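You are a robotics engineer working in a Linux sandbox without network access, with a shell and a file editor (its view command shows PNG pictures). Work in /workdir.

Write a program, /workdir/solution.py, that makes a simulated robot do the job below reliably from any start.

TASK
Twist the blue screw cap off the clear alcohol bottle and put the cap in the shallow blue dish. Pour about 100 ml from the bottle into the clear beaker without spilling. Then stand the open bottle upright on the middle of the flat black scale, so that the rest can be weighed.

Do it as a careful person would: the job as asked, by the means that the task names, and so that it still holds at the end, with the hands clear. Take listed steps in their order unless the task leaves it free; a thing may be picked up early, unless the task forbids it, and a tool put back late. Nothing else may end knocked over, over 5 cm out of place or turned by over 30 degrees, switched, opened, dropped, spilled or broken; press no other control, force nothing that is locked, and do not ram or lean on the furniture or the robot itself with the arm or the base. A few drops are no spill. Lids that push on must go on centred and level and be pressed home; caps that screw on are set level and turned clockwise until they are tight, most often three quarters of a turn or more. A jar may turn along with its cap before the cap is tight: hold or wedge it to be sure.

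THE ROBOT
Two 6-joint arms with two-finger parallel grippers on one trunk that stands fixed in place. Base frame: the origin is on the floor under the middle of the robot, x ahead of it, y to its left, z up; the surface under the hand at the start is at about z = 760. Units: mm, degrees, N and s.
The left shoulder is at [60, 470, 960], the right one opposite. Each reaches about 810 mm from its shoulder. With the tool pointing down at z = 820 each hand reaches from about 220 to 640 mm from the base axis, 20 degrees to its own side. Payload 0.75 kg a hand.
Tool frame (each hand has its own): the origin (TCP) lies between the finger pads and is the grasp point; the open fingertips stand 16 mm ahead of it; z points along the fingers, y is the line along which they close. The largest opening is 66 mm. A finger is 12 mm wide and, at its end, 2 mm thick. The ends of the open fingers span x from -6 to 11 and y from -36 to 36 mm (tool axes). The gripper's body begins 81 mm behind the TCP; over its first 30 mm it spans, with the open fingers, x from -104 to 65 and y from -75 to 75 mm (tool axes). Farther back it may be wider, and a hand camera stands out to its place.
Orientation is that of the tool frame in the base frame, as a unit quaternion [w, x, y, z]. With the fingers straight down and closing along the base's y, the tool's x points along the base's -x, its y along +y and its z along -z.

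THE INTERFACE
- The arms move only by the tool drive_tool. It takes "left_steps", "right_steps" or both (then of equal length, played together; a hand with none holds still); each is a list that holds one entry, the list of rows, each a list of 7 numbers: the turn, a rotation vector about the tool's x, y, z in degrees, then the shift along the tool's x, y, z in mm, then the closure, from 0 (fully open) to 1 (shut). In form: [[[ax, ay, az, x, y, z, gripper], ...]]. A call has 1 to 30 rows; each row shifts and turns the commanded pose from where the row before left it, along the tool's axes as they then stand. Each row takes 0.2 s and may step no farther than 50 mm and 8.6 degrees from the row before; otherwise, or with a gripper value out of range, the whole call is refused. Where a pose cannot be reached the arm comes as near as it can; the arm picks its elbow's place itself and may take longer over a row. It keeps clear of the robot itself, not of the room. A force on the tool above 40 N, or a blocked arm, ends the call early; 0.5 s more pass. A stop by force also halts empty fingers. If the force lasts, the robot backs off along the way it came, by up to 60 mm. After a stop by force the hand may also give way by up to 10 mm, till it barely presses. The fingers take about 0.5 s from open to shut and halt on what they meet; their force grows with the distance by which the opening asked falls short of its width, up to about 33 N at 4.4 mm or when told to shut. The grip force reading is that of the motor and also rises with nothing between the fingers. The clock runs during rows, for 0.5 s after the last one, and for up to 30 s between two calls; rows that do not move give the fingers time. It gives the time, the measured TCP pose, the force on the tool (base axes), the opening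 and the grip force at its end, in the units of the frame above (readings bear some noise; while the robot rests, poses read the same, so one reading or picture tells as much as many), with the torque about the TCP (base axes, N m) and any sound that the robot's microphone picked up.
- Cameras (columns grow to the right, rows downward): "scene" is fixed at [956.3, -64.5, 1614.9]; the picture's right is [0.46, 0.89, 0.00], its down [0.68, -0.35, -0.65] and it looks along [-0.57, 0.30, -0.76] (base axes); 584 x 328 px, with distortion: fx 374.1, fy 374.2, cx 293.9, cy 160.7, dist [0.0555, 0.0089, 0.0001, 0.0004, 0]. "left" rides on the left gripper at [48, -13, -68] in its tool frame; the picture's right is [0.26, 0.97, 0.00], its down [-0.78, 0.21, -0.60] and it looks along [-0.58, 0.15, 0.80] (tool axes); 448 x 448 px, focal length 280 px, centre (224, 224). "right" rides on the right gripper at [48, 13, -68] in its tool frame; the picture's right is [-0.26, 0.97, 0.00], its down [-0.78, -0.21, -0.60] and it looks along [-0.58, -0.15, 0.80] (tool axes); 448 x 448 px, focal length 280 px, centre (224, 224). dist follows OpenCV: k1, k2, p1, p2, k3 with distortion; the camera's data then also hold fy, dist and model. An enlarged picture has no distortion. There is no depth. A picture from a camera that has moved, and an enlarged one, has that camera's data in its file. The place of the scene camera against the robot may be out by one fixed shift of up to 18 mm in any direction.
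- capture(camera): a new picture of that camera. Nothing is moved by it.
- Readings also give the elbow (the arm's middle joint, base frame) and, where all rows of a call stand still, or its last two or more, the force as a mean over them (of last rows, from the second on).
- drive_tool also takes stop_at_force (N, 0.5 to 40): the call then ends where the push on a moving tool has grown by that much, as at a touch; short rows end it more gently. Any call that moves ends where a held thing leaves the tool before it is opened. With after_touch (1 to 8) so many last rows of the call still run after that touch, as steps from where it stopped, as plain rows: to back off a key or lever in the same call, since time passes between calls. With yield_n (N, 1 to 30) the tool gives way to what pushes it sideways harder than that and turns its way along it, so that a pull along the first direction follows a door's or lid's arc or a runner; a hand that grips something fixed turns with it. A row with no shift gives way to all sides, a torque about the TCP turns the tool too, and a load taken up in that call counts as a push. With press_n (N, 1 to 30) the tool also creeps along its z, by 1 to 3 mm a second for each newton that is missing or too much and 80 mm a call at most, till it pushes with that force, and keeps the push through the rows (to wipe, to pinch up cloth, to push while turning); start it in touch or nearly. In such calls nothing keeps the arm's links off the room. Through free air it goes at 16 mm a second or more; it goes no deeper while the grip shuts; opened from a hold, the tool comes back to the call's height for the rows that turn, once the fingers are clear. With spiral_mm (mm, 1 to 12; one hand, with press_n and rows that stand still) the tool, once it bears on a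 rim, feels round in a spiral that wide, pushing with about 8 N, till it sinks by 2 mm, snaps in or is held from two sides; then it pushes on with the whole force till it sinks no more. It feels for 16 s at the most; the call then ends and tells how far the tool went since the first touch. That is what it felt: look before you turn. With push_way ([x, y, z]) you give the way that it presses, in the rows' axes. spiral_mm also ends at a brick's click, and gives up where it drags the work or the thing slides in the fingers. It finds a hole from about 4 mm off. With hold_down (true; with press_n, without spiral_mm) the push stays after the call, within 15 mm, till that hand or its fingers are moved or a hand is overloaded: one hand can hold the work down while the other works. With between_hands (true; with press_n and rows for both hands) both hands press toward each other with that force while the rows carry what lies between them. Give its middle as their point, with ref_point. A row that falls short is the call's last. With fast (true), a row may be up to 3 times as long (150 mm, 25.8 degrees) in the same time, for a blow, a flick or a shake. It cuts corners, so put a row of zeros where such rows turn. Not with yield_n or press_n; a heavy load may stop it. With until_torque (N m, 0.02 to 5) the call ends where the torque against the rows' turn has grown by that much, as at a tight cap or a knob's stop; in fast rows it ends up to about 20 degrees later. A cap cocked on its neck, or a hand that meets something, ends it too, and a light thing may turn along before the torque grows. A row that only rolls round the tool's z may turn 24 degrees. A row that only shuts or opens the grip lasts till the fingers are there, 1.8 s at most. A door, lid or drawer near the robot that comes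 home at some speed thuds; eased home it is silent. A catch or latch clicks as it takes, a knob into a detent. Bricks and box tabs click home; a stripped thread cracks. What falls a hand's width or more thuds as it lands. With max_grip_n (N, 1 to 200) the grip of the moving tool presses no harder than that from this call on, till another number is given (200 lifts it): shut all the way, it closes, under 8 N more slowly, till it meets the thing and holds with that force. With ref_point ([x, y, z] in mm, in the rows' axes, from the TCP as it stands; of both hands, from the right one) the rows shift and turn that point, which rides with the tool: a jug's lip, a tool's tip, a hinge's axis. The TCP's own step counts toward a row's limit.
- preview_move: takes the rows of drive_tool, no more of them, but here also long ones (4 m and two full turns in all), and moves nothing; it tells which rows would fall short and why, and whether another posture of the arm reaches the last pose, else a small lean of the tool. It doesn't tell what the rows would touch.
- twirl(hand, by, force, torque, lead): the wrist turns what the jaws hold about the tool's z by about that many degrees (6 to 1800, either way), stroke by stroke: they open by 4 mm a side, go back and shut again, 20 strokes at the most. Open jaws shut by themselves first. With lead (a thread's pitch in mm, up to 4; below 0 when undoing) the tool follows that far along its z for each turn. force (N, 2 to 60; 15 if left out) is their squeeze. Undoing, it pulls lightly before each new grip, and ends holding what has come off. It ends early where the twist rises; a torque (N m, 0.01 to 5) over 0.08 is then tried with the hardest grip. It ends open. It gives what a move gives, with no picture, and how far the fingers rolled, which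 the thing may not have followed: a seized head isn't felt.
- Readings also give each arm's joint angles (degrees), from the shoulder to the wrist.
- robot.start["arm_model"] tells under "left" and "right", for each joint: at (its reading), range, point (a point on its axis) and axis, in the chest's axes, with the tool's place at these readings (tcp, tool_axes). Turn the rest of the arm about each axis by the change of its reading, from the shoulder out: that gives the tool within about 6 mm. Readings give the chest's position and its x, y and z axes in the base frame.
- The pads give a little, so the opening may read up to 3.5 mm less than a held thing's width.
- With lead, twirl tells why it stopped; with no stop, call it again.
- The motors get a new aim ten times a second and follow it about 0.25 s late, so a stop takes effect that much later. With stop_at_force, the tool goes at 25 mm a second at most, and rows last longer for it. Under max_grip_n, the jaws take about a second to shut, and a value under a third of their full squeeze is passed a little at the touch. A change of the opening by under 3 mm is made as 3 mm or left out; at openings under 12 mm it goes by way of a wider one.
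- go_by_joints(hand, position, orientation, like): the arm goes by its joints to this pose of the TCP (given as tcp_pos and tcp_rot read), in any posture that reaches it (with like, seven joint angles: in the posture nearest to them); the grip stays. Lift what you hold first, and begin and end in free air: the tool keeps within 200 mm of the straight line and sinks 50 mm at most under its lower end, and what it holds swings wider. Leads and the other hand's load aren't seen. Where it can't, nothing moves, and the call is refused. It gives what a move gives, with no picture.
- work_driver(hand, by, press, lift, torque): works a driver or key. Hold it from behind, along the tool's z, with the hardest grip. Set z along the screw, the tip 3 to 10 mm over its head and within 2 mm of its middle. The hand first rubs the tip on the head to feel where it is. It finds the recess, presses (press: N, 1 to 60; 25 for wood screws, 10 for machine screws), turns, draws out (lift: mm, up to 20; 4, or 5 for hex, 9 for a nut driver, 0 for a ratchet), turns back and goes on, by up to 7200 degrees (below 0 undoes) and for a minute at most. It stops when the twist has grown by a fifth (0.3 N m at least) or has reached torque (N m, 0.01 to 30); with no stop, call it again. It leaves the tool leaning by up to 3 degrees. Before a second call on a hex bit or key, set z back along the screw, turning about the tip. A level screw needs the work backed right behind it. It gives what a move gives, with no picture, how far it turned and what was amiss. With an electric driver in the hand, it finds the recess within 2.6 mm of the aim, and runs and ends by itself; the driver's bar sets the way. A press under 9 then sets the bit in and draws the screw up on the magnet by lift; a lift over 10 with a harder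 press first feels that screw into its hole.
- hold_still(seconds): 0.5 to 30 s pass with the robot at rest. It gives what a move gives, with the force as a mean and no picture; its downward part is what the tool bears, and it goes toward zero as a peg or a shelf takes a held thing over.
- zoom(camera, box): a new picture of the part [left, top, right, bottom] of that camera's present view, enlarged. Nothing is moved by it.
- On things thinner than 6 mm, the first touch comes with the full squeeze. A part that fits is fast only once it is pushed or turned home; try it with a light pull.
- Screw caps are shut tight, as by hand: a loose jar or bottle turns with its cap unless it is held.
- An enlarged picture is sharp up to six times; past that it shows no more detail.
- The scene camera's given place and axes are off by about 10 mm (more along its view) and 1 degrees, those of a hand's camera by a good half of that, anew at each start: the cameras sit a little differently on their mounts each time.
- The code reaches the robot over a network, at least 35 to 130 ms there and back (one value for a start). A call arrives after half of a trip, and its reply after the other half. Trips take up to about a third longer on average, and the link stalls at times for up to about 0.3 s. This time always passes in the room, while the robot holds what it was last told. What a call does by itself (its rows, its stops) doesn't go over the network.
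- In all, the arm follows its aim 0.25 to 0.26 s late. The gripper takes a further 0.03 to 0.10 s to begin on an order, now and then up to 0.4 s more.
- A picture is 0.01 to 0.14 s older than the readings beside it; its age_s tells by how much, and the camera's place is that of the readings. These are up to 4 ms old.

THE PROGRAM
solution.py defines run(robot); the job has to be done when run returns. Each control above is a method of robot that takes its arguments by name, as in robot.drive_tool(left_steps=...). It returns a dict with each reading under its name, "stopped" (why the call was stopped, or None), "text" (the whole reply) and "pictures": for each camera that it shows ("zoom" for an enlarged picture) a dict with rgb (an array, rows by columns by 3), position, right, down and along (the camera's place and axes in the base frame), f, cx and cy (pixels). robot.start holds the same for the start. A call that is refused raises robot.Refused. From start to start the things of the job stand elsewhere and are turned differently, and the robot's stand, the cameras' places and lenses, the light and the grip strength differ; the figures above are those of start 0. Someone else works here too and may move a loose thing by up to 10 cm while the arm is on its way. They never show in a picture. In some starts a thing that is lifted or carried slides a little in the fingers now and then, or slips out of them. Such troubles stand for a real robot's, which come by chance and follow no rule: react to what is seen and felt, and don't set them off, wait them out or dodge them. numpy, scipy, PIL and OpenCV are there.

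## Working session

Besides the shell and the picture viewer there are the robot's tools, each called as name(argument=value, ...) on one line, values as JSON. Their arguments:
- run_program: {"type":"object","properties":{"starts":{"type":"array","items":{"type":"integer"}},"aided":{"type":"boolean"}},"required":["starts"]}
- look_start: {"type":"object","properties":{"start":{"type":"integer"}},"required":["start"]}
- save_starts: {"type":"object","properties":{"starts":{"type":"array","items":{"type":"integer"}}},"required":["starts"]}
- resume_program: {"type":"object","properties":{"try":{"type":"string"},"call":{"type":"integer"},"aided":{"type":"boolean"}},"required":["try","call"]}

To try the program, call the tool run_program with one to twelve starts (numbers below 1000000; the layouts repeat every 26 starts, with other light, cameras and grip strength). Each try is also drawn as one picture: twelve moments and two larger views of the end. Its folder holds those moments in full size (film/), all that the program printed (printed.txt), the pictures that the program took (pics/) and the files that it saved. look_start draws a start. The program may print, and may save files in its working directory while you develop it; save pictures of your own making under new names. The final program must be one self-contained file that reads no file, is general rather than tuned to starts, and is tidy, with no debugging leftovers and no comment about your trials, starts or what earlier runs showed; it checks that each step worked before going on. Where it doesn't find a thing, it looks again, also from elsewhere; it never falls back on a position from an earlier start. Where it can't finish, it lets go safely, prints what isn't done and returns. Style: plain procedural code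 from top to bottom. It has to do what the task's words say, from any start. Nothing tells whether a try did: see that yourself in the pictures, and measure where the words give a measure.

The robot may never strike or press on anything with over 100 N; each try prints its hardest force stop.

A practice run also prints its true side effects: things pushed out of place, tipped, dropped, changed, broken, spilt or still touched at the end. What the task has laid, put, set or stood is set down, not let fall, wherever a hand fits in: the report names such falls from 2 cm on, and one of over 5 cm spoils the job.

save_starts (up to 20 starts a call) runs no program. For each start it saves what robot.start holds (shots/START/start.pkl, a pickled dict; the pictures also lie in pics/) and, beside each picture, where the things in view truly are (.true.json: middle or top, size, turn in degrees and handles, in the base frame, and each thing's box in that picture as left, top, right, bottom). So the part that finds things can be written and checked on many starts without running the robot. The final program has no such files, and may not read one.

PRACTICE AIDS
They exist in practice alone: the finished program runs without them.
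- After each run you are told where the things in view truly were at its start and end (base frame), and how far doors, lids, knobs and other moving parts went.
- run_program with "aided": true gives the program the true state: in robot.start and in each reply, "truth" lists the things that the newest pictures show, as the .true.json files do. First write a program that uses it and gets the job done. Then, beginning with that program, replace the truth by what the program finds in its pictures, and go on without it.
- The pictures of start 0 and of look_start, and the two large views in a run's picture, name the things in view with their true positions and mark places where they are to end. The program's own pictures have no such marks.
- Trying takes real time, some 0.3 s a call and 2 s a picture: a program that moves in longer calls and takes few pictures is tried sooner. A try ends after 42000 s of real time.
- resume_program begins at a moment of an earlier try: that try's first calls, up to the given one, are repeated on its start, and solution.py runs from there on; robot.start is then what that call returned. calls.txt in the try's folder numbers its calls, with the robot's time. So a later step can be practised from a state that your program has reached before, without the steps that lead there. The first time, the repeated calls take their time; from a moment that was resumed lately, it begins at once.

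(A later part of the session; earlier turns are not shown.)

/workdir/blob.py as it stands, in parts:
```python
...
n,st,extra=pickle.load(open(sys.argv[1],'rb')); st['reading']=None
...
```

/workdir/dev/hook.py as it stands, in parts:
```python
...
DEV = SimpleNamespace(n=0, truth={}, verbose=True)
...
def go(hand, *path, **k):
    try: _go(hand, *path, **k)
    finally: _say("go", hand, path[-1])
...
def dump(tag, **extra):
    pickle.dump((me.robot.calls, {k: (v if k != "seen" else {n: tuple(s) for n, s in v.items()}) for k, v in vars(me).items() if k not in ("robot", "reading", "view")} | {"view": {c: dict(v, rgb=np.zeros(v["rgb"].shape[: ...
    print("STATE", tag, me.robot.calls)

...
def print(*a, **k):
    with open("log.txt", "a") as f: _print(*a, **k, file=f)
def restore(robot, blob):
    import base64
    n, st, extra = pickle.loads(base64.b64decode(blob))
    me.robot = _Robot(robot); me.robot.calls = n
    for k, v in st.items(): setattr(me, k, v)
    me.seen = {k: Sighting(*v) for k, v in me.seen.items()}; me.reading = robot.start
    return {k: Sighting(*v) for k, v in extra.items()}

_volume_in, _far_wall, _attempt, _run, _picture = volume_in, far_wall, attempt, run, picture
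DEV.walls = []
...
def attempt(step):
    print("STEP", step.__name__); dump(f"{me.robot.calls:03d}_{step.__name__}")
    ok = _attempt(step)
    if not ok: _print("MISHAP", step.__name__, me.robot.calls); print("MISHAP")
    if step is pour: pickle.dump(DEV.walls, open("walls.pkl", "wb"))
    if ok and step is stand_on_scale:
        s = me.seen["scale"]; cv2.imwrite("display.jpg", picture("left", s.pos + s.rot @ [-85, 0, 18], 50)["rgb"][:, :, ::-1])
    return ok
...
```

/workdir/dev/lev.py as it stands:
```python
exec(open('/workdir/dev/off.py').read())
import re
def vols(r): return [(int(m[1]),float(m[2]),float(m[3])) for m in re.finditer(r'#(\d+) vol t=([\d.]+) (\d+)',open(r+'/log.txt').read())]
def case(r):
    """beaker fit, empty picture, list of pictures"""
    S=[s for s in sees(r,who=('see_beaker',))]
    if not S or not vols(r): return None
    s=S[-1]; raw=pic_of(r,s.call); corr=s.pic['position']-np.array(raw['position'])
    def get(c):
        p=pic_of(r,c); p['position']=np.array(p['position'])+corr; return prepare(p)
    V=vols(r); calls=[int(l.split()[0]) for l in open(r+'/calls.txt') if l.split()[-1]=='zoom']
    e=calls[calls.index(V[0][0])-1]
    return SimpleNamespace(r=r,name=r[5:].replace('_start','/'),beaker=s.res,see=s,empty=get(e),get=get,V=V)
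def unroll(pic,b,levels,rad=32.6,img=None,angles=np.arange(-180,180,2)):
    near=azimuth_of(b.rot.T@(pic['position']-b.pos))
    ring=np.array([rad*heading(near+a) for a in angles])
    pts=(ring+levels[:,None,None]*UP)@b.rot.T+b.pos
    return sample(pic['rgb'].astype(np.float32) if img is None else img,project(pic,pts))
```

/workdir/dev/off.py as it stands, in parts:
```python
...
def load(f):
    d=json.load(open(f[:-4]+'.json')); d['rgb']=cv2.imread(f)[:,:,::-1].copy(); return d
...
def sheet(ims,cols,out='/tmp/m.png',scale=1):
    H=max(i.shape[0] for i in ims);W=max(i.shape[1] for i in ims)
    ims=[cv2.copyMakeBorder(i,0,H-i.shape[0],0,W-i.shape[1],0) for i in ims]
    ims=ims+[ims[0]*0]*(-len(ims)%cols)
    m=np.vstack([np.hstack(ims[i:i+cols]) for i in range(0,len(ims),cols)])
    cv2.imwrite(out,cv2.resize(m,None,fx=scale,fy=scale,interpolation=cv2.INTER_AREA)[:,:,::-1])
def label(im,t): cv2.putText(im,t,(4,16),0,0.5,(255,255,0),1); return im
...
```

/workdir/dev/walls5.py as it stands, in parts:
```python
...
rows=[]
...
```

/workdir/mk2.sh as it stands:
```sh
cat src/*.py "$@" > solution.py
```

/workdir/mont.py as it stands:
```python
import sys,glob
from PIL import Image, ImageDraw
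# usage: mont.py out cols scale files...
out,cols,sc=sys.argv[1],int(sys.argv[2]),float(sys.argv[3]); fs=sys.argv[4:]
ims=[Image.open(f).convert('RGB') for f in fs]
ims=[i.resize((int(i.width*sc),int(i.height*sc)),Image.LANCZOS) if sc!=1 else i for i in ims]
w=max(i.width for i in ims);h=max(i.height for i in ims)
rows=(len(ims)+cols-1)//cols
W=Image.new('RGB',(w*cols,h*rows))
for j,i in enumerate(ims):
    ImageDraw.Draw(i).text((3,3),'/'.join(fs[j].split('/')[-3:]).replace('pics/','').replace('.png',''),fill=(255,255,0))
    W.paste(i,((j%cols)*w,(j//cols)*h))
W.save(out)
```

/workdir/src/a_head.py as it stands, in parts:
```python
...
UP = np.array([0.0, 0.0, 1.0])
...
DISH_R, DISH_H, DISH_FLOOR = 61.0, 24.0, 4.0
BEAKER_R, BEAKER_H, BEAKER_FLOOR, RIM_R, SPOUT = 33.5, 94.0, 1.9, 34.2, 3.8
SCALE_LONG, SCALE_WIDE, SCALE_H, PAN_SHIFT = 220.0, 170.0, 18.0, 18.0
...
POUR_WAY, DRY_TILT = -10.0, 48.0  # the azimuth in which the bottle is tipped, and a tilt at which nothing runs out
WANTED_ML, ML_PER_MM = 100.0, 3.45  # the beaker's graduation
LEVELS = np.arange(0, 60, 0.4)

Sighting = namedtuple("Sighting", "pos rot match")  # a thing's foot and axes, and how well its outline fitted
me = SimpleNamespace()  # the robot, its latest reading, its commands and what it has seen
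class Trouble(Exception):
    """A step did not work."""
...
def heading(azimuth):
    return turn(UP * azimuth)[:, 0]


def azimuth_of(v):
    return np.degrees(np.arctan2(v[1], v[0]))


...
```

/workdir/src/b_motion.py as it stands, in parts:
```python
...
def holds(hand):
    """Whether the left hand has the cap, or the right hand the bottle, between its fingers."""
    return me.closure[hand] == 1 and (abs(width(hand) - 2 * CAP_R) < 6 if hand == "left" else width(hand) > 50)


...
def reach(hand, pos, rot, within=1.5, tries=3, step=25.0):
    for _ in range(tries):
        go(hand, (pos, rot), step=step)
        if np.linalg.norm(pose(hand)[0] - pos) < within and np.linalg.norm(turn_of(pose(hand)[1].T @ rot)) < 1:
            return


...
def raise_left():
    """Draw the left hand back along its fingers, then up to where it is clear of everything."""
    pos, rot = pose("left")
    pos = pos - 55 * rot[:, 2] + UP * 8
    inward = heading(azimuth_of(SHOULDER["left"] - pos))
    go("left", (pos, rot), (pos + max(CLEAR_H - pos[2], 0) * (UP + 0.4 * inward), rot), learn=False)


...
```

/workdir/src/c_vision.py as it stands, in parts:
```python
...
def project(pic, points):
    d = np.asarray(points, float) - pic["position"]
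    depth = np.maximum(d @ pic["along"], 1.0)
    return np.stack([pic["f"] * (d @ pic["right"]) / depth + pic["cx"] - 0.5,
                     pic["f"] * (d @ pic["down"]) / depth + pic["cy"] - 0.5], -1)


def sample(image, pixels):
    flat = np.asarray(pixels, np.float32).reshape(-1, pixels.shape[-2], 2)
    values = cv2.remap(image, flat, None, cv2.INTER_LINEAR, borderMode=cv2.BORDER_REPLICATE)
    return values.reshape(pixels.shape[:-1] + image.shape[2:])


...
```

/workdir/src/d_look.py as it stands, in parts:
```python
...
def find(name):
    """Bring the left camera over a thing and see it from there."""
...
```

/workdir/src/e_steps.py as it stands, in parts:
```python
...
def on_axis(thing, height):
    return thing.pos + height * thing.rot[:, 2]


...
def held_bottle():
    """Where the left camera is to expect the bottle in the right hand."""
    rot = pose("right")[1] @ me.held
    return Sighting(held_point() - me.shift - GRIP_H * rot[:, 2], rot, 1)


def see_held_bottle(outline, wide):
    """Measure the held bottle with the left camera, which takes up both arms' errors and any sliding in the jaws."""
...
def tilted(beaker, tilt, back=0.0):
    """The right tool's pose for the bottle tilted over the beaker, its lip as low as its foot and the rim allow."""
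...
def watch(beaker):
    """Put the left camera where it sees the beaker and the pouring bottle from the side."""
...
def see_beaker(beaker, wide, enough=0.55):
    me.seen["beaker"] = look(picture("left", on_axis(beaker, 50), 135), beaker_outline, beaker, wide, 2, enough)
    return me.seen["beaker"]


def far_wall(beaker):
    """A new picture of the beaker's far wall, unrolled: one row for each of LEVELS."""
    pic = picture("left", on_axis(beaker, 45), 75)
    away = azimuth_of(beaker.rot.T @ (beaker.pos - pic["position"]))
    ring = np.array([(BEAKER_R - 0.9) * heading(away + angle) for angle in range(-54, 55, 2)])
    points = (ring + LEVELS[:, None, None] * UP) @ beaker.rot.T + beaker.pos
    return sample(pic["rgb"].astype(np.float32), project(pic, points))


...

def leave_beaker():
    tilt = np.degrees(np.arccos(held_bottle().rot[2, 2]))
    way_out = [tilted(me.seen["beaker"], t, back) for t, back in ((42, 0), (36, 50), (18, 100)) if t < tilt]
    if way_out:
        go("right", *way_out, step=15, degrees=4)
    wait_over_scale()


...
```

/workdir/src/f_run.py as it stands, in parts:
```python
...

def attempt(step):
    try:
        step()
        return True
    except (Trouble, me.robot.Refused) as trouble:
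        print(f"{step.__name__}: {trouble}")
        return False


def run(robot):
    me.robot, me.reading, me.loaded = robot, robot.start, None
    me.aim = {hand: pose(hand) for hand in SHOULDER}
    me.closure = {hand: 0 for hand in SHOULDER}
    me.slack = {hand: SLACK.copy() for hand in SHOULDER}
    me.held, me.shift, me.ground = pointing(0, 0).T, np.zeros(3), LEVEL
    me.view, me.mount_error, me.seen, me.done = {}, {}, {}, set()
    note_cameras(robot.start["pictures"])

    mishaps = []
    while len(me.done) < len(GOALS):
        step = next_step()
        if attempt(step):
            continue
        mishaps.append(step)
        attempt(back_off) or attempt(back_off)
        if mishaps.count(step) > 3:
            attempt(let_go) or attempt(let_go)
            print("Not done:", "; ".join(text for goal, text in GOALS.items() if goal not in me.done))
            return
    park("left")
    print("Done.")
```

View /tmp/disp.png

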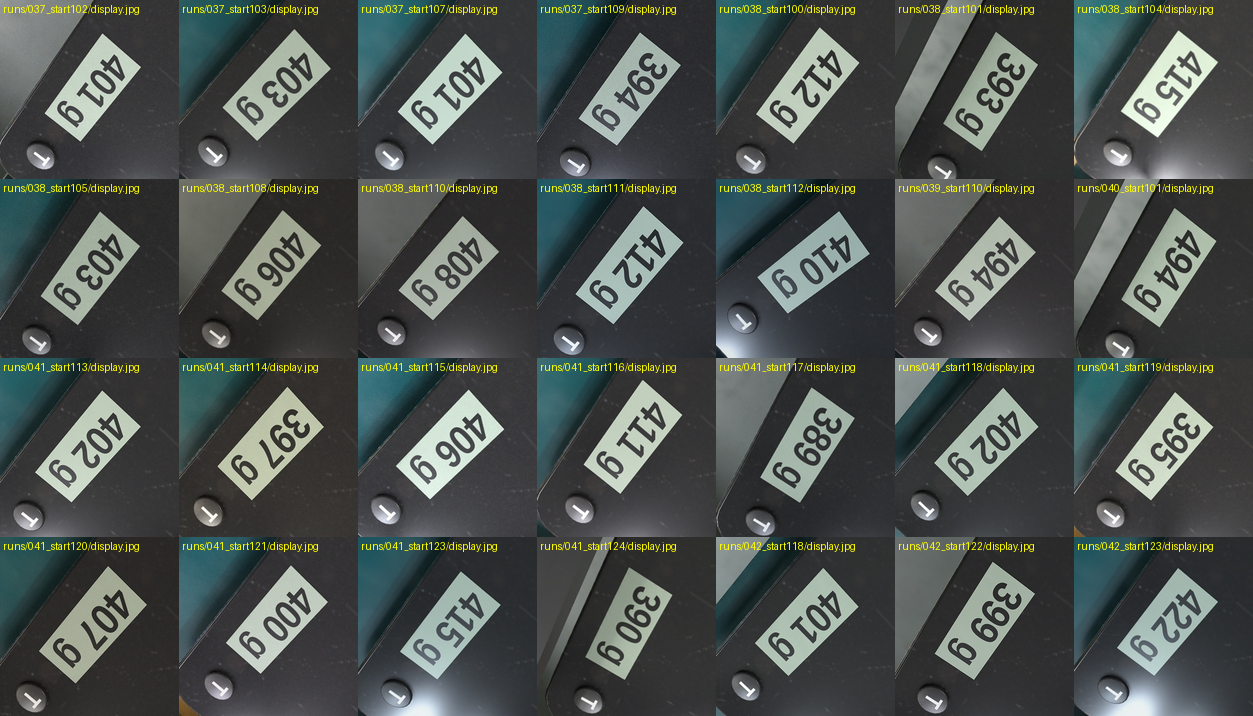

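```bash
cd /workdir && cat >> dev/lev.py <<'E'
G=dict(zip("038/100 038/101 038/104 038/105 038/108 038/110 038/111 038/112 041/113 041/114 041/115 041/116 041/117 041/118 041/119 041/120 041/121 041/123 041/124 042/118 042/122 042/123 043/200 043/201 043/202 043/203 043/204 043/205 043/206 043/207 043/208 043/209 043/210 043/211".split(),
 494-np.array([412,393,415,403,406,408,412,410,402,397,406,411,389,402,395,407,400,415,390,401,399,422,416,421,412,411,411,406,402,402,398,389,403,397])))
E
cat > dev/lev5.py <<'E'
exec(open('/workdir/dev/lev.py').read())
D=pickle.load(open('/tmp/lev.pkl','rb')); Z=np.arange(-6,50,0.2); A=np.arange(-30,30.1,1.0); ims=[]; rows=[]
def grad(p,b):
    g=np.log(unroll(p,b,Z,angles=A).mean(2)+20); g=cv2.GaussianBlur(g,(0,0),sigmaX=2,sigmaY=1)
    return np.gradient(g,axis=0)*100
def shear(d,s,c):
    X,Y=np.meshgrid(np.arange(len(A)),np.arange(len(Z))); t=A/30
    return cv2.remap(d,X.astype(np.float32),(Y+(s*t+c*t*t)/0.2).astype(np.float32),cv2.INTER_LINEAR,borderMode=cv2.BORDER_REPLICATE)
H=[(s,c) for s in np.arange(-1.5,1.6,.25) for c in (-1,-.75,-.5,-.25,0,.25)]
for n,d in D.items():
    b=Sighting(*d['b']); dg=grad(d['last'],b); de=grad(d['empty'],b)
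    P=np.array([np.percentile(-shear(dg,s,c),30,axis=1) for s,c in H]); p=P.max(0)
    k=np.argmax((p>0.35*p[Z>8].max())&(Z>8)); k+=np.argmax(p[k:k+5])
    noise=p[(Z>8)&(Z<Z[k]-2)].max()
    # foot: straighten by the largest edge energy
    out=[]
    for x in (dg,de):
        M=np.array([np.median(shear(x,s,c),axis=1) for s,c in H]); f=(Z<7); h=np.argmax((M[:,f]**2).sum(1)); out.append(M[h][f])
    rows.append((n,G[n],Z[k],p[k],noise,out)); 
    im=np.vstack([np.tile(np.clip(128+np.cumsum(o-o.mean())[:,None]*2.5,0,255),(1,20)).astype(np.uint8).T for o in out]).T[::-1]
    im=np.dstack([cv2.resize(im,None,fx=2,fy=4,interpolation=cv2.INTER_LINEAR)]*3)
    zf=Z[k]-G[n]/3.34; y=int((7-zf)/0.2*4); cv2.line(im,(0,y),(12,y),(255,0,0),1)
    ims.append(label(np.ascontiguousarray(im),n[2:]))
    print(n,G[n],f"old {d['v']:.0f} z {Z[k]:.1f} str {p[k]:.1f} noise {noise:.2f} max {p[Z>8].max():.1f} zfoot {zf:.1f} dist {np.linalg.norm(d['last']['position']-b.pos):.0f}")
sheet(ims,17); pickle.dump(rows,open('/tmp/rows.pkl','wb'))
E
python3 dev/lev5.py
```

```text
038/100 82 old 99 z 25.8 str 4.3 noise 0.07 max 4.3 zfoot 1.2 dist 319
038/101 101 old 106 z 34.6 str 14.3 noise 2.41 max 14.3 zfoot 4.4 dist 311
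038/104 79 old 93 z 24.2 str 2.5 noise 0.13 max 2.5 zfoot 0.5 dist 325
038/105 91 old 99 z 29.2 str 3.5 noise 0.17 max 3.5 zfoot 2.0 dist 318
038/108 88 old 95 z 27.0 str 3.8 noise 0.10 max 3.8 zfoot 0.7 dist 321
038/110 86 old 90 z 27.8 str 2.2 noise 0.13 max 2.2 zfoot 2.1 dist 318
038/111 82 old 106 z 26.6 str 4.2 noise 0.08 max 4.2 zfoot 2.0 dist 321
038/112 84 old 99 z 26.0 str 2.6 noise 0.16 max 2.6 zfoot 0.9 dist 322
041/113 92 old 102 z 30.2 str 3.4 noise 0.07 max 3.4 zfoot 2.7 dist 312
041/114 97 old 101 z 32.4 str 17.6 noise 1.98 max 17.6 zfoot 3.4 dist 319
041/115 88 old 101 z 28.2 str 3.4 noise 0.15 max 3.4 zfoot 1.9 dist 321
041/116 83 old 91 z 25.4 str 3.2 noise 0.09 max 3.2 zfoot 0.5 dist 316
041/117 105 old 108 z 32.4 str 3.8 noise 0.19 max 3.8 zfoot 1.0 dist 318
041/118 92 old 94 z 28.8 str 4.9 noise 0.11 max 4.9 zfoot 1.3 dist 323
041/119 99 old 100 z 30.4 str 4.7 noise 0.13 max 4.7 zfoot 0.8 dist 318
041/120 87 old 90 z 28.0 str 4.5 noise 0.08 max 4.5 zfoot 2.0 dist 314
041/121 94 old 94 z 28.8 str 4.0 noise 0.17 max 4.0 zfoot 0.7 dist 321
041/123 79 old 102 z 25.8 str 3.4 noise 0.05 max 3.4 zfoot 2.1 dist 337
041/124 104 old 108 z 32.0 str 3.2 noise 0.09 max 3.2 zfoot 0.9 dist 316
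042/118 93 old 93 z 27.8 str 5.0 noise 0.11 max 9.0 zfoot -0.0 dist 321
042/122 95 old 94 z 33.2 str 4.1 noise 0.06 max 4.1 zfoot 4.8 dist 307
042/123 72 old 100 z 23.6 str 3.5 noise 0.04 max 3.5 zfoot 2.0 dist 343
043/200 78 old 104 z 26.6 str 3.6 noise 0.22 max 3.6 zfoot 3.2 dist 325
043/201 73 old 93 z 24.4 str 2.8 noise 0.09 max 2.8 zfoot 2.5 dist 340
043/202 82 old 109 z 28.4 str 10.9 noise 3.41 max 10.9 zfoot 3.8 dist 318
043/203 83 old 107 z 26.2 str 3.5 noise 0.01 max 6.9 zfoot 1.3 dist 319
043/204 83 old 98 z 27.0 str 3.5 noise -0.00 max 3.5 zfoot 2.1 dist 322
043/205 88 old 91 z 29.8 str 14.3 noise 3.80 max 14.3 zfoot 3.5 dist 322
043/206 92 old 91 z 28.0 str 2.3 noise 0.34 max 2.3 zfoot 0.5 dist 319
043/207 92 old 100 z 28.6 str 4.3 noise 0.13 max 4.3 zfoot 1.1 dist 323
043/208 96 old 98 z 30.4 str 3.6 noise 0.19 max 3.6 zfoot 1.7 dist 315
043/209 105 old 105 z 32.6 str 3.4 noise 0.15 max 5.9 zfoot 1.2 dist 317
043/210 91 old 96 z 31.2 str 15.6 noise 3.22 max 15.6 zfoot 4.0 dist 321
043/211 97 old 102 z 32.4 str 15.0 noise 2.75 max 15.0 zfoot 3.4 dist 323
```

View /tmp/m.png

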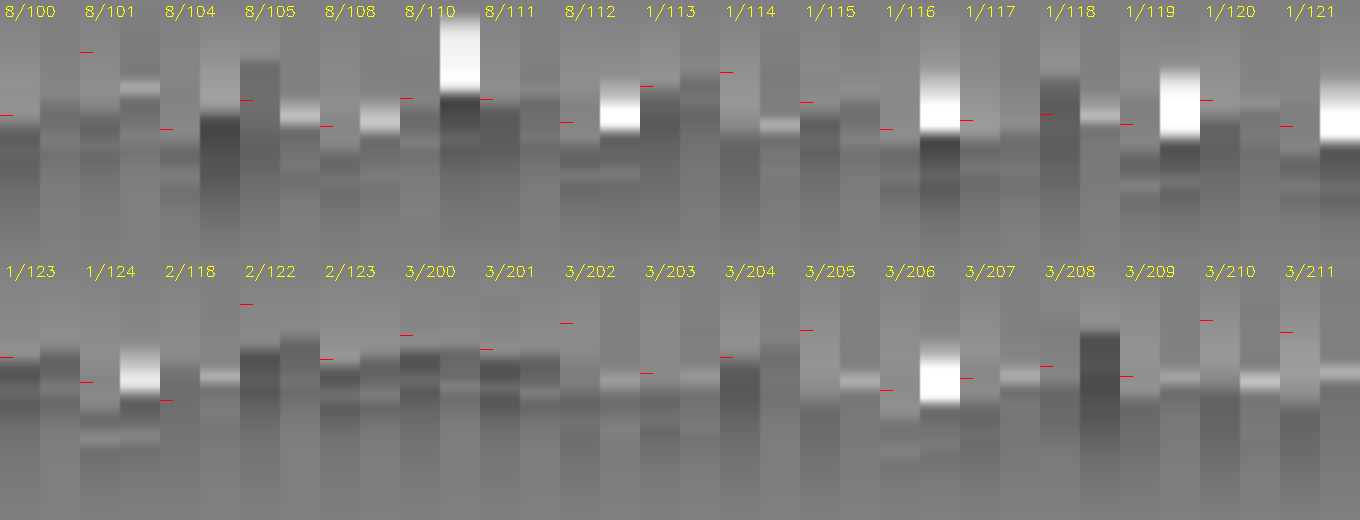

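```bash
cd /workdir && cat > dev/lev6.py <<'E'
exec(open('/workdir/dev/lev.py').read())
D=pickle.load(open('/tmp/lev.pkl','rb')); Z=np.arange(-6,50,0.2)
def meas(p,b,W=30,pct=30,fp=50,thr=1.0):
    A=np.arange(-W,W+.1,1.0); t=A/30
    g=np.log(unroll(p,b,Z,angles=A).mean(2)+20); g=cv2.GaussianBlur(g,(0,0),sigmaX=2,sigmaY=1)
    dg=np.gradient(g,axis=0)*100
    X,Y=np.meshgrid(np.arange(len(A)),np.arange(len(Z)))
    S=np.array([sample(dg,np.dstack([X,Y+(s*t+c*t*t)/0.2])) for s in np.arange(-1.5,1.6,.25) for c in (-1,-.75,-.5,-.25,0,.25)])
    top=np.percentile(-S,pct,axis=2).max(0); bot=np.percentile(S,fp,axis=2).max(0)
    k=np.argmax((top>thr)&(Z>10)); k+=np.argmax(top[k:k+6])
    f=np.argmax(np.where(Z<6,bot,0))
    f2=np.flatnonzero((Z<6)&(bot>0.5*bot[f]))[-1]; f2-=np.argmax(bot[f2::-1][:4])
    return Z[k],Z[f],Z[f2],top[k],bot[f]
for W,pct,fp in ((30,30,30),(30,30,50),(22,30,30),(22,40,50)):
    R=np.array([meas(d['last'],Sighting(*d['b']),W,pct,fp) for n,d in D.items()]); g=np.array([G[n] for n in D])
    for name,x in (('top only',R[:,0]),('top-max',R[:,0]-R[:,1]),('top-upper',R[:,0]-R[:,2])):
        c=np.polyfit(g,x,1); e=(x-np.polyval(c,g))/c[0]
        print(W,pct,fp,name,f"ml/mm {1/c[0]:.2f} off {c[1]:.1f} sd {e.std():.1f} max {np.abs(e).max():.1f}")
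    if (W,fp)==(30,30): print(np.c_[g,R,e].round(1))
E
python3 dev/lev6.py
```

```text
30 30 30 top only ml/mm 3.60 off 3.5 sd 3.2 max 12.0
30 30 30 top-max ml/mm 3.01 off -1.8 sd 2.9 max 8.8
30 30 30 top-upper ml/mm 3.12 off -1.1 sd 2.2 max 7.6
[[ 82.   25.8   0.8   0.8   4.3   5.   -0.3]
 [101.   32.6   1.4   1.4   3.    2.3   0. ]
 [ 79.   24.2  -2.2  -0.2   2.5   1.6   0.8]
 [ 91.   29.2   0.4   0.4   3.5   2.9   2.5]
 [ 88.   27.   -0.4   0.2   3.8   2.8  -0.7]
 [ 86.   27.8  -0.4   1.6   2.2   1.7  -0.6]
 [ 82.   26.6   1.6   1.6   4.2   4.1  -0.3]
 [ 84.   26.   -0.2  -0.2   2.6   2.2   1.4]
 [ 92.   30.2   2.2   2.4   3.4   4.1  -1.6]
 [ 97.   30.6   0.4   0.4   3.4   2.8   0.9]
 [ 88.   28.2   1.4   1.4   3.4   4.1  -0.7]
 [ 83.   25.4  -0.2  -0.2   3.2   2.5   0.5]
 [105.   32.4   0.    0.    3.8   4.6  -0.2]
 [ 92.   28.8   0.    2.8   4.9   2.2  -7.2]
 [ 99.   30.4  -2.6  -0.8   4.7   3.1   2. ]
 [ 87.   28.    1.    1.    4.5   4.4   0.9]
 [ 94.   28.8  -0.8  -0.8   4.    2.4   2. ]
 [ 79.   25.8   1.8   1.8   3.4   6.   -0.5]
 [104.   32.   -2.4  -0.4   3.2   3.2   0.8]
 [ 93.   27.8   1.6   1.6   5.    1.3  -7.6]
 [ 95.   33.2   2.6   2.6   4.1   6.3   4.2]
 [ 72.   23.6   1.6   1.6   3.5   6.2   0.3]
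 [ 78.   26.6   2.4   2.4   3.6   6.6   1.2]
 [ 73.   24.4   2.    2.    2.8   6.1   0.5]
 [ 82.   26.    0.6   1.2   3.4   2.1  -1. ]
 [ 83.   26.2   0.6   0.8   3.5   2.6  -0.1]
 [ 83.   27.    2.    2.    3.5   4.5  -1.3]
 [ 88.   27.4  -0.4   0.2   3.8   1.9   0.5]
 [ 92.   28.   -3.   -0.8   2.3   1.4   1.5]
 [ 92.   28.6   0.    0.    4.3   3.4   0.9]
 [ 96.   30.4   0.8   0.8   3.6   2.9   0. ]
 [105.   32.6   0.4   0.4   3.4   3.   -0.8]
 [ 91.   29.    0.4   0.6   3.2   3.5   1.3]
 [ 97.   30.2   0.    0.2   2.7   2.6   0.3]]
30 30 50 top only ml/mm 3.60 off 3.5 sd 3.2 max 12.0
30 30 50 top-max ml/mm 3.06 off -1.8 sd 3.1 max 8.2
30 30 50 top-upper ml/mm 3.30 off -0.1 sd 3.4 max 7.3
22 30 30 top only ml/mm 3.63 off 3.7 sd 3.3 max 12.1
22 30 30 top-max ml/mm 3.11 off -0.9 sd 2.5 max 8.5
22 30 30 top-upper ml/mm 3.10 off -1.4 sd 2.2 max 7.5
22 40 50 top only ml/mm 3.65 off 3.8 sd 3.3 max 12.2
22 40 50 top-max ml/mm 3.07 off -1.8 sd 3.2 max 7.5
22 40 50 top-upper ml/mm 3.43 off 0.8 sd 4.0 max 7.3
```

```bash
cd /workdir && cat > dev/lev7.py <<'E'
exec(open('/workdir/dev/lev.py').read())
Z=np.arange(-6,50,0.2); A=np.arange(-36,36.1,1.0); D={}
for n in G:
    c=case('runs/'+n.replace('/','_start')); 
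    D[n]=dict(empty=unroll(c.empty,c.beaker,Z,angles=A),walls=[(t,v,unroll(c.get(k),c.beaker,Z,angles=A)) for k,t,v in c.V])
pickle.dump(D,open('/tmp/near.pkl','wb'))
E
python3 dev/lev7.py; cat > dev/lev8.py <<'E'
exec(open('/workdir/dev/lev.py').read())
Z=np.arange(-6,50,0.2); A=np.arange(-36,36.1,1.0); D=pickle.load(open('/tmp/near.pkl','rb'))
def lines(w,W=33):
    use=np.abs(A)<=W; t=A[use]/30
    dg=100*np.gradient(cv2.GaussianBlur(np.log(w[:,use].mean(2)+20),(0,0),sigmaX=2,sigmaY=1),axis=0)
    X,Y=np.meshgrid(np.arange(use.sum()),np.arange(len(Z)))
    S=np.array([sample(dg,np.dstack([X,Y+(s*t+c*t*t)/0.2])) for s in np.arange(-1.5,1.6,.25) for c in (-.9,-.6,-.3,0)])
    return np.percentile(-S,30,axis=2).max(0),np.percentile(S,30,axis=2).max(0)
if __name__=='__main__':
  rows=[]
  for n,d in D.items():
    o=[]; first=next(i for i,(t,v,w) in enumerate(d['walls']) if v>0)
    for i,(t,v,w) in enumerate(d['walls']):
        top,bot=lines(w); ok=(top>1)&(Z>5); k=np.argmax(ok); k+=np.argmax(top[k:k+6])
        low=(Z>3)&(Z<12); e=d['empty']; ch=np.median(np.linalg.norm(w[low]/w[low].mean(2,keepdims=True)-e[low]/e[low].mean(2,keepdims=True),axis=2))*100
        if i>=first-3 or ok.any(): o.append(f"{'|' if i==first else ''}{(Z[k]-1)*3.3 if ok.any() else 0:.0f}({ch:.0f})")
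    print(n,G[n],' '.join(o[:9]))
    if n in sys.argv: rows.append(label(np.ascontiguousarray(np.hstack([w[::-1] for t,v,w in d['walls'][first-3:first+11]]).astype(np.uint8)),n))
  sheet(rows,1)
E
python3 dev/lev8.py 043/200 043/203 043/206
```

```text
038/100 82 0(1) 0(1) 0(2) |0(3) 17(9) 28(9) 32(9) 46(8) 52(8)
038/101 101 0(1) 0(1) 0(1) |19(6) 34(7) 36(8) 44(8) 46(8) 63(8)
038/104 79 0(1) 0(1) 0(1) |14(5) 144(6) 0(6) 30(6) 156(6) 50(6)
038/105 91 0(2) 0(2) 0(2) |40(8) 20(8) 29(8) 38(7) 48(7) 55(7)
038/108 88 0(1) 0(1) 0(1) |0(8) 22(8) 0(8) 30(7) 35(6) 39(6)
038/110 86 17(0) 17(0) 17(1) 17(1) 17(1) 17(1) 17(1) 17(1) 17(1)
038/111 82 0(1) 0(1) 0(1) |19(8) 0(7) 28(7) 34(7) 0(7) 52(6)
038/112 84 0(1) 0(1) 104(1) |0(1) 21(7) 0(6) 28(6) 38(5) 41(5)
041/113 92 0(1) 0(1) 0(6) |0(8) 34(6) 44(6) 51(6) 60(6) 69(6)
041/114 97 0(1) 0(1) 0(3) |21(8) 28(9) 40(12) 0(11) 54(11) 47(12)
041/115 88 0(2) 0(5) 71(4) |24(8) 44(7) 34(7) 51(6) 57(6) 66(6)
041/116 83 0(1) 0(1) 0(2) |14(7) 34(5) 36(5) 45(5) 52(5) 77(5)
041/117 105 143(1) 143(1) 143(1) 143(1) 144(1) 143(1) 143(1) 143(1) 136(1)
041/118 92 0(1) 0(2) 18(7) |26(6) 46(7) 53(7) 59(7) 78(7) 83(7)
041/119 99 148(1) 148(1) 147(1) 148(1) 147(1) 149(1) 149(1) 149(1) 149(1)
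041/120 87 0(1) 0(2) 0(8) |24(9) 42(7) 51(7) 0(7) 55(7) 55(7)
041/121 94 0(1) 0(1) 0(2) |24(7) 28(5) 39(5) 37(5) 50(5) 53(5)
041/123 79 0(1) 0(1) 24(5) |25(7) 34(5) 53(5) 48(5) 66(5) 80(5)
041/124 104 0(1) 0(1) 0(2) |13(7) 27(6) 28(7) 0(6) 54(6) 61(6)
042/118 93 0(5) 0(4) 0(8) |37(8) 77(8) 75(7) 81(8) 81(8) 96(9)
042/122 95 0(1) 0(2) 0(9) |37(7) 62(7) 76(7) 75(7) 87(7) 104(7)
042/123 72 0(2) 0(4) 24(7) |0(5) 0(5) 72(5) 73(5) 85(5) 75(5)
043/200 78 0(1) 0(1) 0(2) |18(6) 26(7) 0(7) 45(7) 0(7) 0(7)
043/201 73 0(1) 0(1) 58(1) |0(3) 27(8) 32(8) 0(6) 0(6) 51(6)
043/202 82 0(1) 0(1) 0(2) |131(7) 32(7) 28(6) 38(7) 47(6) 62(6)
043/203 83 0(1) 0(1) 0(1) |0(7) 0(5) 44(5) 44(5) 60(5) 71(5)
043/204 83 0(1) 0(1) 0(2) |29(9) 28(8) 40(8) 44(7) 42(7) 49(7)
043/205 88 0(1) 0(1) 0(2) |14(6) 27(8) 30(7) 42(12) 51(12) 67(12)
043/206 92 146(2) 146(2) 146(2) 146(2) 145(2) 147(2) 145(2) 145(2) 145(2)
043/207 92 0(2) 0(2) 0(2) |18(7) 22(7) 32(8) 30(7) 41(12) 55(12)
043/208 96 0(1) 0(2) 0(1) |0(6) 141(5) 0(7) 45(6) 39(6) 141(6)
043/209 105 0(2) 17(4) 139(8) |28(7) 38(6) 53(6) 61(5) 69(6) 74(6)
043/210 91 0(1) 0(4) 0(3) |0(8) 33(9) 39(12) 47(13) 57(12) 77(12)
043/211 97 0(1) 0(2) 13(8) |23(9) 46(11) 57(11) 59(11) 59(11) 64(12)
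```

View /tmp/m.png

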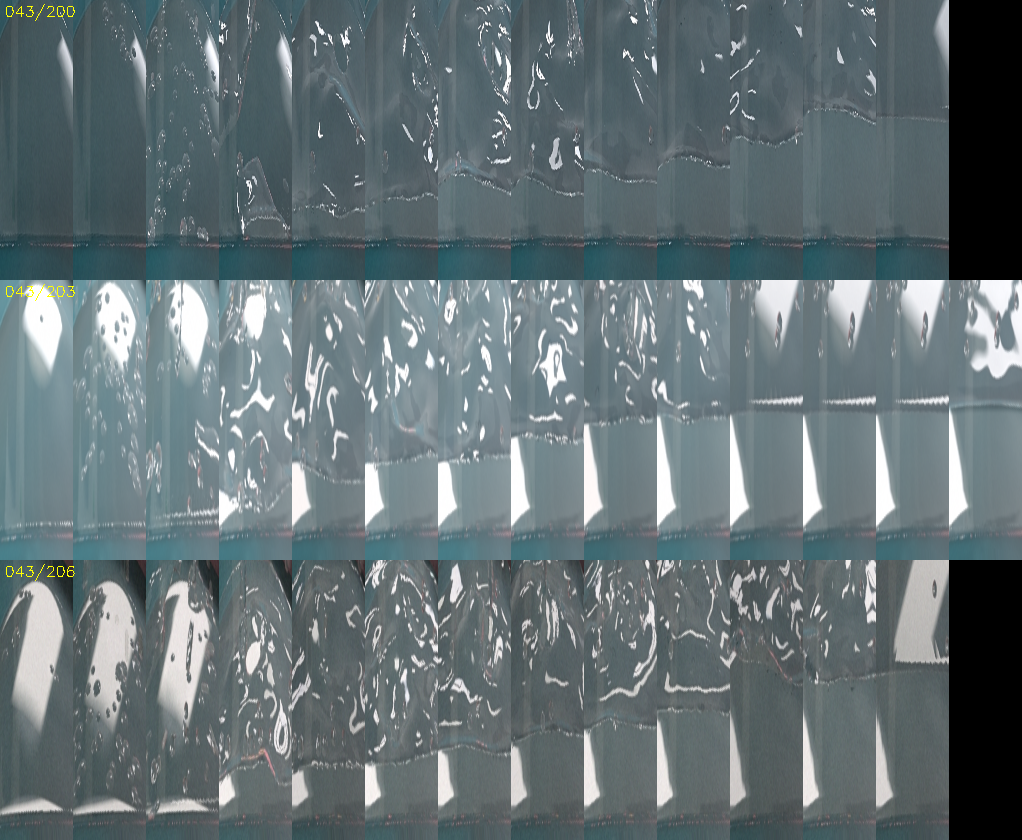

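```bash
cd /workdir && cat > dev/lev9.py <<'E'
exec(open('/workdir/dev/lev8.py').read().split("if __name__")[0])
g=np.array([G[n] for n in D]); LL=[lines(d['walls'][-1][2]) for d in D.values()]
tops=[]
for top,bot in LL:
    ok=(top>1)&(Z>5); k=np.argmax(ok); k+=np.argmax(top[k:k+6]); tops.append(Z[k])
tops=np.array(tops)
def rep(name,f):
    x=tops-np.array(f); k=(g*x).sum()/(x*x).sum(); e=k*x-g; print(name,f"k {k:.2f} sd {e.std():.1f} range {e.min():.1f} {e.max():.1f}")
for m in (0.5,1,1.5):
  for s in (1.5,2,3):
    rep(f"prior {m} {s}",[Z[np.argmax(b*np.exp(-((Z-m)/s)**2))] for t,b in LL])
    rep(f"  mean {m} {s}",[np.average(Z,weights=np.maximum(b,0)**2*np.exp(-((Z-m)/s)**2)) for t,b in LL])
E
python3 dev/lev9.py
```

```text
prior 0.5 1.5 k 3.22 sd 2.3 range -6.7 5.7
  mean 0.5 1.5 k 3.23 sd 1.7 range -7.4 4.6
prior 0.5 2 k 3.23 sd 1.9 range -6.5 5.7
  mean 0.5 2 k 3.23 sd 1.7 range -7.5 4.3
prior 0.5 3 k 3.23 sd 2.1 range -7.8 5.7
  mean 0.5 3 k 3.23 sd 1.9 range -7.7 4.0
prior 1 1.5 k 3.25 sd 1.9 range -7.2 5.1
  mean 1 1.5 k 3.25 sd 1.7 range -7.1 4.9
prior 1 2 k 3.24 sd 1.7 range -7.5 4.7
  mean 1 2 k 3.24 sd 1.7 range -7.3 4.5
prior 1 3 k 3.24 sd 1.9 range -8.2 4.7
  mean 1 3 k 3.24 sd 1.8 range -7.5 4.2
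prior 1.5 1.5 k 3.29 sd 2.5 range -6.8 6.4
  mean 1.5 1.5 k 3.27 sd 1.8 range -6.7 5.3
prior 1.5 2 k 3.26 sd 2.3 range -7.5 5.5
  mean 1.5 2 k 3.26 sd 1.7 range -7.1 4.8
prior 1.5 3 k 3.24 sd 1.8 range -8.1 4.2
  mean 1.5 3 k 3.24 sd 1.8 range -7.4 4.3
```

```bash
cd /workdir && python3 - <<'E'
p='src/e_steps.py'; s=open(p).read()
a=s.index('def far_wall('); b=s.index('def leave_beaker(')
s=s[:a]+'''def volume_in(beaker):
    """Read the beaker's near wall, or give 0 if it shows no level.

    Going up, the wall turns brighter along the liquid's bottom and first turns darker along its level.
    """
    pic = picture("left", on_axis(beaker, 25), 75)
    brightness = 100 * np.log(pic["rgb"].mean(2, dtype=np.float32) + 20)
    facing, across = azimuth_of(beaker.rot.T @ (pic["position"] - beaker.pos)), np.linspace(-1.1, 1.1, 67)
    ring = np.array([(BEAKER_R - 0.9) * heading(facing + 30 * share) for share in across])
    brighter = darker = np.zeros(len(LEVELS))
    for slope in np.linspace(-1.5, 1.5, 13):
        for bow in (0, 0.3, 0.6, 0.9):
            points = ring + UP * (LEVELS[:, None] + slope * across - bow * across ** 2)[..., None]
            wall = sample(brightness, project(pic, points @ beaker.rot.T + beaker.pos))
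            change = np.gradient(cv2.GaussianBlur(wall, (0, 0), 2, sigmaY=1), axis=0)
            low, high = np.percentile(change, (30, 70), axis=1)
            brighter, darker = np.maximum(brighter, low), np.maximum(darker, -high)
    lines = np.flatnonzero((darker > 1) & (LEVELS > 5))
    if not len(lines):
        return 0.0
    level = LEVELS[lines[0] + np.argmax(darker[lines[0]:lines[0] + 6])]
    bottom = LEVELS[np.argmax(brighter * np.exp(-((LEVELS - BEAKER_FLOOR) / 2) ** 2))]
    return ML_PER_MM * (level - bottom)


def settled_volume(beaker):
    """Wait until the stream has ended and the liquid lies still."""
    readings = []
    while len(readings) < 3 or (len(readings) < 15 and (np.ptp(readings[-3:]) > 2 or readings[-1] == 0)):
        me.reading = me.robot.hold_still(seconds=0.5)
        readings.append(volume_in(beaker))
    volume = np.median(readings[-3:])
    if volume == 0 and me.poured > 30:
        raise Trouble("the level in the beaker is no longer to be seen")
    return min(volume, me.poured + 85)  # the edge of a first puddle can pass for a high level


def bring_to_beaker():
    beaker = find("beaker")
    watch(beaker)
    beaker = see_beaker(beaker, 30)
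    go("right", tilted(beaker, 18, 100), tilted(beaker, 36, 50), step=15, degrees=4)
    see_held_bottle(open_outline, 40)
    for tilt in (42, DRY_TILT):
        go("right", tilted(beaker, tilt), step=10, degrees=3)
        see_held_bottle(open_outline, 12)
    beaker = see_beaker(beaker, 12)
    reach("right", *tilted(beaker, DRY_TILT), within=3, step=10)
    return beaker


def pour():
    """Each bit of tilt lets a portion run out. The portions shrink with what is still missing."""
    beaker = bring_to_beaker()
    me.tilt = max(DRY_TILT, me.tilt - 6)
    while me.poured < WANTED_ML - 3.5:
        me.tilt += np.clip((WANTED_ML - me.poured) / ML_PER_DEGREE, 0.4, 3) if me.poured else 1.5
        if me.tilt > 95 or not holds("right"):
            raise Trouble(f"only about {me.poured:.0f} ml came into the beaker")
        go("right", tilted(beaker, me.tilt), step=15, degrees=4, settle=False)
        if me.poured or volume_in(beaker):
            me.poured = settled_volume(beaker)
    me.done.add("pour")
    print(f"About {me.poured:.0f} ml are in the beaker.")
    go("right", tilted(beaker, me.tilt - 15), tilted(beaker, DRY_TILT), degrees=7.5)
    leave_beaker()
    raise_left()


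'''+s[b:]
open(p,'w').write(s)
p='src/a_head.py'; s=open(p).read()
s=s.replace('''WANTED_ML, ML_PER_MM = 100.0, 3.45  # the beaker's graduation
LEVELS = np.arange(0, 60, 0.4)''','''WANTED_ML, ML_PER_DEGREE = 100.0, 16.0  # a degree more of tilt lets less than this run out
ML_PER_MM, LEVELS = 3.27, np.arange(-6, 42, 0.2)  # the beaker's graduation, and the heights at which it is read''')
s=s.replace("33.5, 94.0, 1.9, 34.2","33.5, 94.0, 1.0, 34.2")
open(p,'w').write(s)
p='src/f_run.py'; s=open(p).read()
s=s.replace('''    me.view, me.mount_error''','''    me.poured, me.tilt = 0.0, DRY_TILT
    me.view, me.mount_error''')
open(p,'w').write(s)
p='dev/hook.py'; s=open(p).read()
a=s.index('_volume_in, _far_wall'); b=s.index('def attempt(')
s=s[:a]+'''_volume_in, _attempt, _run, _picture = volume_in, attempt, run, picture
def volume_in(beaker):
    v = _volume_in(beaker); k = np.degrees(np.arccos(held_bottle().rot[:, 2] @ beaker.rot[:, 2]))
    print(f"#{me.robot.calls} vol t={me.reading['time']:.2f} {v:.0f} tilt {me.tilt:.1f} {k:.1f}"); return v
'''+s[b:]
s=s.replace('''    if step is pour: pickle.dump(DEV.walls, open("walls.pkl", "wb"))\n''','')
s=s.replace("    for k, v in st.items(): setattr","    me.poured, me.tilt = 0.0, DRY_TILT\n    for k, v in st.items(): setattr")
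open(p,'w').write(s)
E
cat > dev/lev10.py <<'E'
exec(open('/workdir/dev/lev.py').read())
D=pickle.load(open('/tmp/lev.pkl','rb')); e=[]
for n,d in D.items():
    picture=lambda *a: d['last']; t=time.time(); v=volume_in(Sighting(*d['b'])); t=time.time()-t
    picture=lambda *a: d['empty']; e.append((v-G[n],volume_in(Sighting(*d['b']))))
print(np.array(e).T,np.mean(e,0),np.std(e,0),t)
E
python3 dev/lev10.py
cat > pv.sh <<'E'
#!/bin/sh
# usage: pv.sh rundir... : volume readings by tilt
for d in "$@"; do printf "== %s " ${d#runs/}; grep -E 'About|Done|Not done|^[a-z_]+: ' $d/log.txt | cut -c1-90 | tr '\n' ';'; grep ' vol ' $d/log.txt | awk '$4>0{on=1} on{if($6!=t){printf "\n   %s(%s):",$6,$7;t=$6} printf " %s",$4} END{print ""}'; done
E
chmod +x pv.sh; ls runs/043_start20[13]/state*pour*; python3 blob.py runs/043_start201/state_*_pour.pkl > /tmp/blob.py; sh mk2.sh dev/hook.py /tmp/blob.py
```

```text
[[-0.9  1.   0.1  2.5  1.6 -0.3 -0.2  1.  -0.4  1.1 -0.4  0.7  0.3  2.2  2.4  1.3  2.1  0.1  1.3 -7.3  5.7 -0.1  1.1  0.2  1.1  0.7 -0.6  1.6  2.2  0.9  0.8  0.3  1.2
   1.8]
 [ 0.   0.   0.   0.   0.  13.1  0.   0.   0.   0.   0.   0.   0.   0.   0.   0.   0.   0.   0.   0.   0.   0.   0.   0.   0.   0.   0.   0.   0.   0.   0.   0.   0.
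   0. ]] [0.7 0.4] [1.9 2.2] 0.0493166446685791
runs/043_start201/state_108_pour.pkl
runs/043_start203/state_115_pour.pklresume at call 108
```

resume_program(try="runs/043_start201", call=108)

```text
start 201: the program ran to its end; ended at 270 s after 143 calls; force stops 0; side effects: none; picture: runs/045_start201/film.png
truly, at the start (base frame, mm): alcohol bottle middle [402.0, 31.0, 854.0], turned 41.0 degrees; spare dish top [616.0, -80.0, 764.0], turned -90.0 degrees; lab beaker middle [596.0, -218.0, 807.0], turned -90.0 degrees; bench scale pan top [439.0, -170.0, 778.0], turned -90.0 degrees; lid middle [402.0, 31.0, 943.0], turned 41.0 degrees; count button middle [253.0, 48.0, 810.0], slid to -0.0 (shut 0.0, open 6.0); zero button middle [253.0, 8.0, 808.0], slid to -0.0 (shut 0.0, open 4.0); bench scale tare button middle [335.0, -225.0, 779.0], slid to -0.0 (shut 0.0, open 2.0); test button middle [430.0, 185.0, 828.0], slid to -0.0 (shut 0.0, open 4.0); bench scale middle [421.0, -170.0, 769.0], turned -90.0 degrees; lens cleaning brush middle [500.0, -325.0, 776.0], turned 2.0 degrees; tester power switch middle [430.0, 300.0, 825.0], turned to 0.0 degrees (shut 0.0, open 24.0); tester hood middle [536.0, 240.0, 862.0], turned to -0.0 degrees (shut 0.0, open 100.0); greased lens barrel middle [442.0, -520.0, 872.0], turned -136.0 degrees; greased lens barrel middle [487.0, -510.0, 872.0], turned 155.0 degrees; grease pump middle [701.0, -180.0, 938.0], slid to -0.0 (shut 0.0, open 13.0)
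truly, at the end (base frame, mm): alcohol bottle middle [443.0, -171.0, 872.0], turned 12.0 degrees; spare dish top [608.0, -77.0, 764.0], turned -87.0 degrees; lab beaker middle [596.0, -218.0, 807.0], turned -90.0 degrees; zero button middle [253.0, 8.0, 808.0], slid to -0.0 (shut 0.0, open 4.0); count button middle [253.0, 48.0, 810.0], slid to -0.0 (shut 0.0, open 6.0); greased lens barrel middle [442.0, -520.0, 872.0], turned -136.0 degrees; greased lens barrel middle [487.0, -510.0, 872.0], turned 155.0 degrees; greased lens barrel middle [452.0, -564.0, 872.0], turned -128.0 degrees; top blister tray middle [412.0, -596.0, 862.0], turned -77.0 degrees; test button middle [430.0, 185.0, 828.0], slid to -0.0 (shut 0.0, open 4.0); stacked blister tray middle [412.0, -596.0, 842.0], turned -77.0 degrees; bench scale middle [421.0, -170.0, 769.0], turned -90.0 degrees; stacked blister tray middle [412.0, -596.0, 822.0], turned -77.0 degrees; bench scale tare button middle [335.0, -225.0, 779.0], slid to -0.0 (shut 0.0, open 2.0); stacked blister tray middle [412.0, -596.0, 802.0], turned -77.0 degrees; tester hood middle [536.0, 240.0, 862.0], turned to -0.0 degrees (shut 0.0, open 100.0)
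truly, parts that move: count button slides from 0 (shut) to 6 (open) mm: -0 at the start, -0 to -0 on the way, -0 at the end; zero button slides from 0 (shut) to 4 (open) mm: -0 at the start, -0 to -0 on the way, -0 at the end; bench scale tare button slides from 0 (shut) to 2 (open) mm: -0 at the start, -0 to -0 on the way, -0 at the end; test button slides from 0 (shut) to 4 (open) mm: -0 at the start, -0 to -0 on the way, -0 at the end; tester power switch turns from 0 (shut) to 24 (open) degrees: 0 at the start, 0 to 0 on the way, 0 at the end; tester hood turns from 0 (shut) to 100 (open) degrees: -0 at the start, -0 to -0 on the way, -0 at the end; grease pump slides from 0 (shut) to 13 (open) mm: -0 at the start, -0 to -0 on the way, -0 at the end; alcohol pump slides from 0 (shut) to 13 (open) mm: -0 at the start, -0 to -0 on the way, -0 at the end
```

```bash
cd /workdir; ./pv.sh runs/045_start201; python3 mont.py /tmp/disp.png 1 0.35 runs/045_start201/display.jpg
```

```text
== 045_start201 About 109 ml are in the beaker.;
   73.5(73.4): 19 0 0 39 35 35 36
   76.5(76.2): 0 46 53 63 0 0 64 65 62 62 63
   78.9(78.3): 71 78 83 86 86 91 95 94 96
   79.3(79.1): 98 99 101 104 106 107 109 109
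```

View /tmp/disp.png

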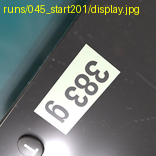

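```bash
cd /workdir && python3 - <<'E'
p='src/e_steps.py'; s=open(p).read()
a=s.index('def settled_volume('); b=s.index('def bring_to_beaker(')
s=s[:a]+'''def await_level(beaker):
    """Watch the beaker until it holds enough, or until the stream has ended and the liquid lies still."""
    readings = [0.0, 0.0]
    for _ in range(15):
        me.reading = me.robot.hold_still(seconds=0.5)
        readings.append(min(volume_in(beaker), me.poured + 85))  # a first puddle's edge can pass for a high level
        if min(readings[-2:]) > ENOUGH_ML or (min(readings[-3:]) > 0 and np.ptp(readings[-3:]) < 2):
            break
    volume = np.median(readings[-3:])
    if volume == 0 and me.poured > 30:
        raise Trouble("the level in the beaker is no longer to be seen")
    me.poured = volume


def run_in(beaker):
    """Each bit of tilt lets a portion run out. The portions shrink with what is still missing."""
    me.tilt = max(DRY_TILT, me.tilt - 4)
    while me.poured <= ENOUGH_ML:
        me.tilt += np.clip((WANTED_ML - me.poured) / ML_PER_DEGREE, 0.4, 3) if me.poured else 1.5
        if me.tilt > 95 or not holds("right"):
            raise Trouble(f"only about {me.poured:.0f} ml came into the beaker")
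        go("right", tilted(beaker, me.tilt), step=15, degrees=4, settle=False)
        if me.poured or volume_in(beaker):
            await_level(beaker)
    go("right", tilted(beaker, me.tilt - 15), tilted(beaker, DRY_TILT), degrees=7.5)


'''+s[b:]
a=s.index('def pour('); b=s.index('def leave_beaker(')
s=s[:a]+'''def pour():
    beaker = bring_to_beaker()
    while me.poured < ENOUGH_ML - 3:
        run_in(beaker)
        await_level(beaker)
    me.done.add("pour")
    print(f"About {me.poured:.0f} ml are in the beaker.")
    leave_beaker()
    raise_left()


'''+s[b:]
open(p,'w').write(s)
p='src/a_head.py'; s=open(p).read()
s=s.replace('''WANTED_ML, ML_PER_DEGREE = 100.0, 16.0  # a degree more of tilt lets less than this run out
''','''WANTED_ML, ENOUGH_ML = 100.0, 95.5  # the rest still runs while the bottle is tipped back
ML_PER_DEGREE = 16.0  # a degree more of tilt lets less than this run out
''')
open(p,'w').write(s)
E
awk 'length>120' src/*.py; sh mk2.sh dev/hook.py
```

```text
(no output)
```

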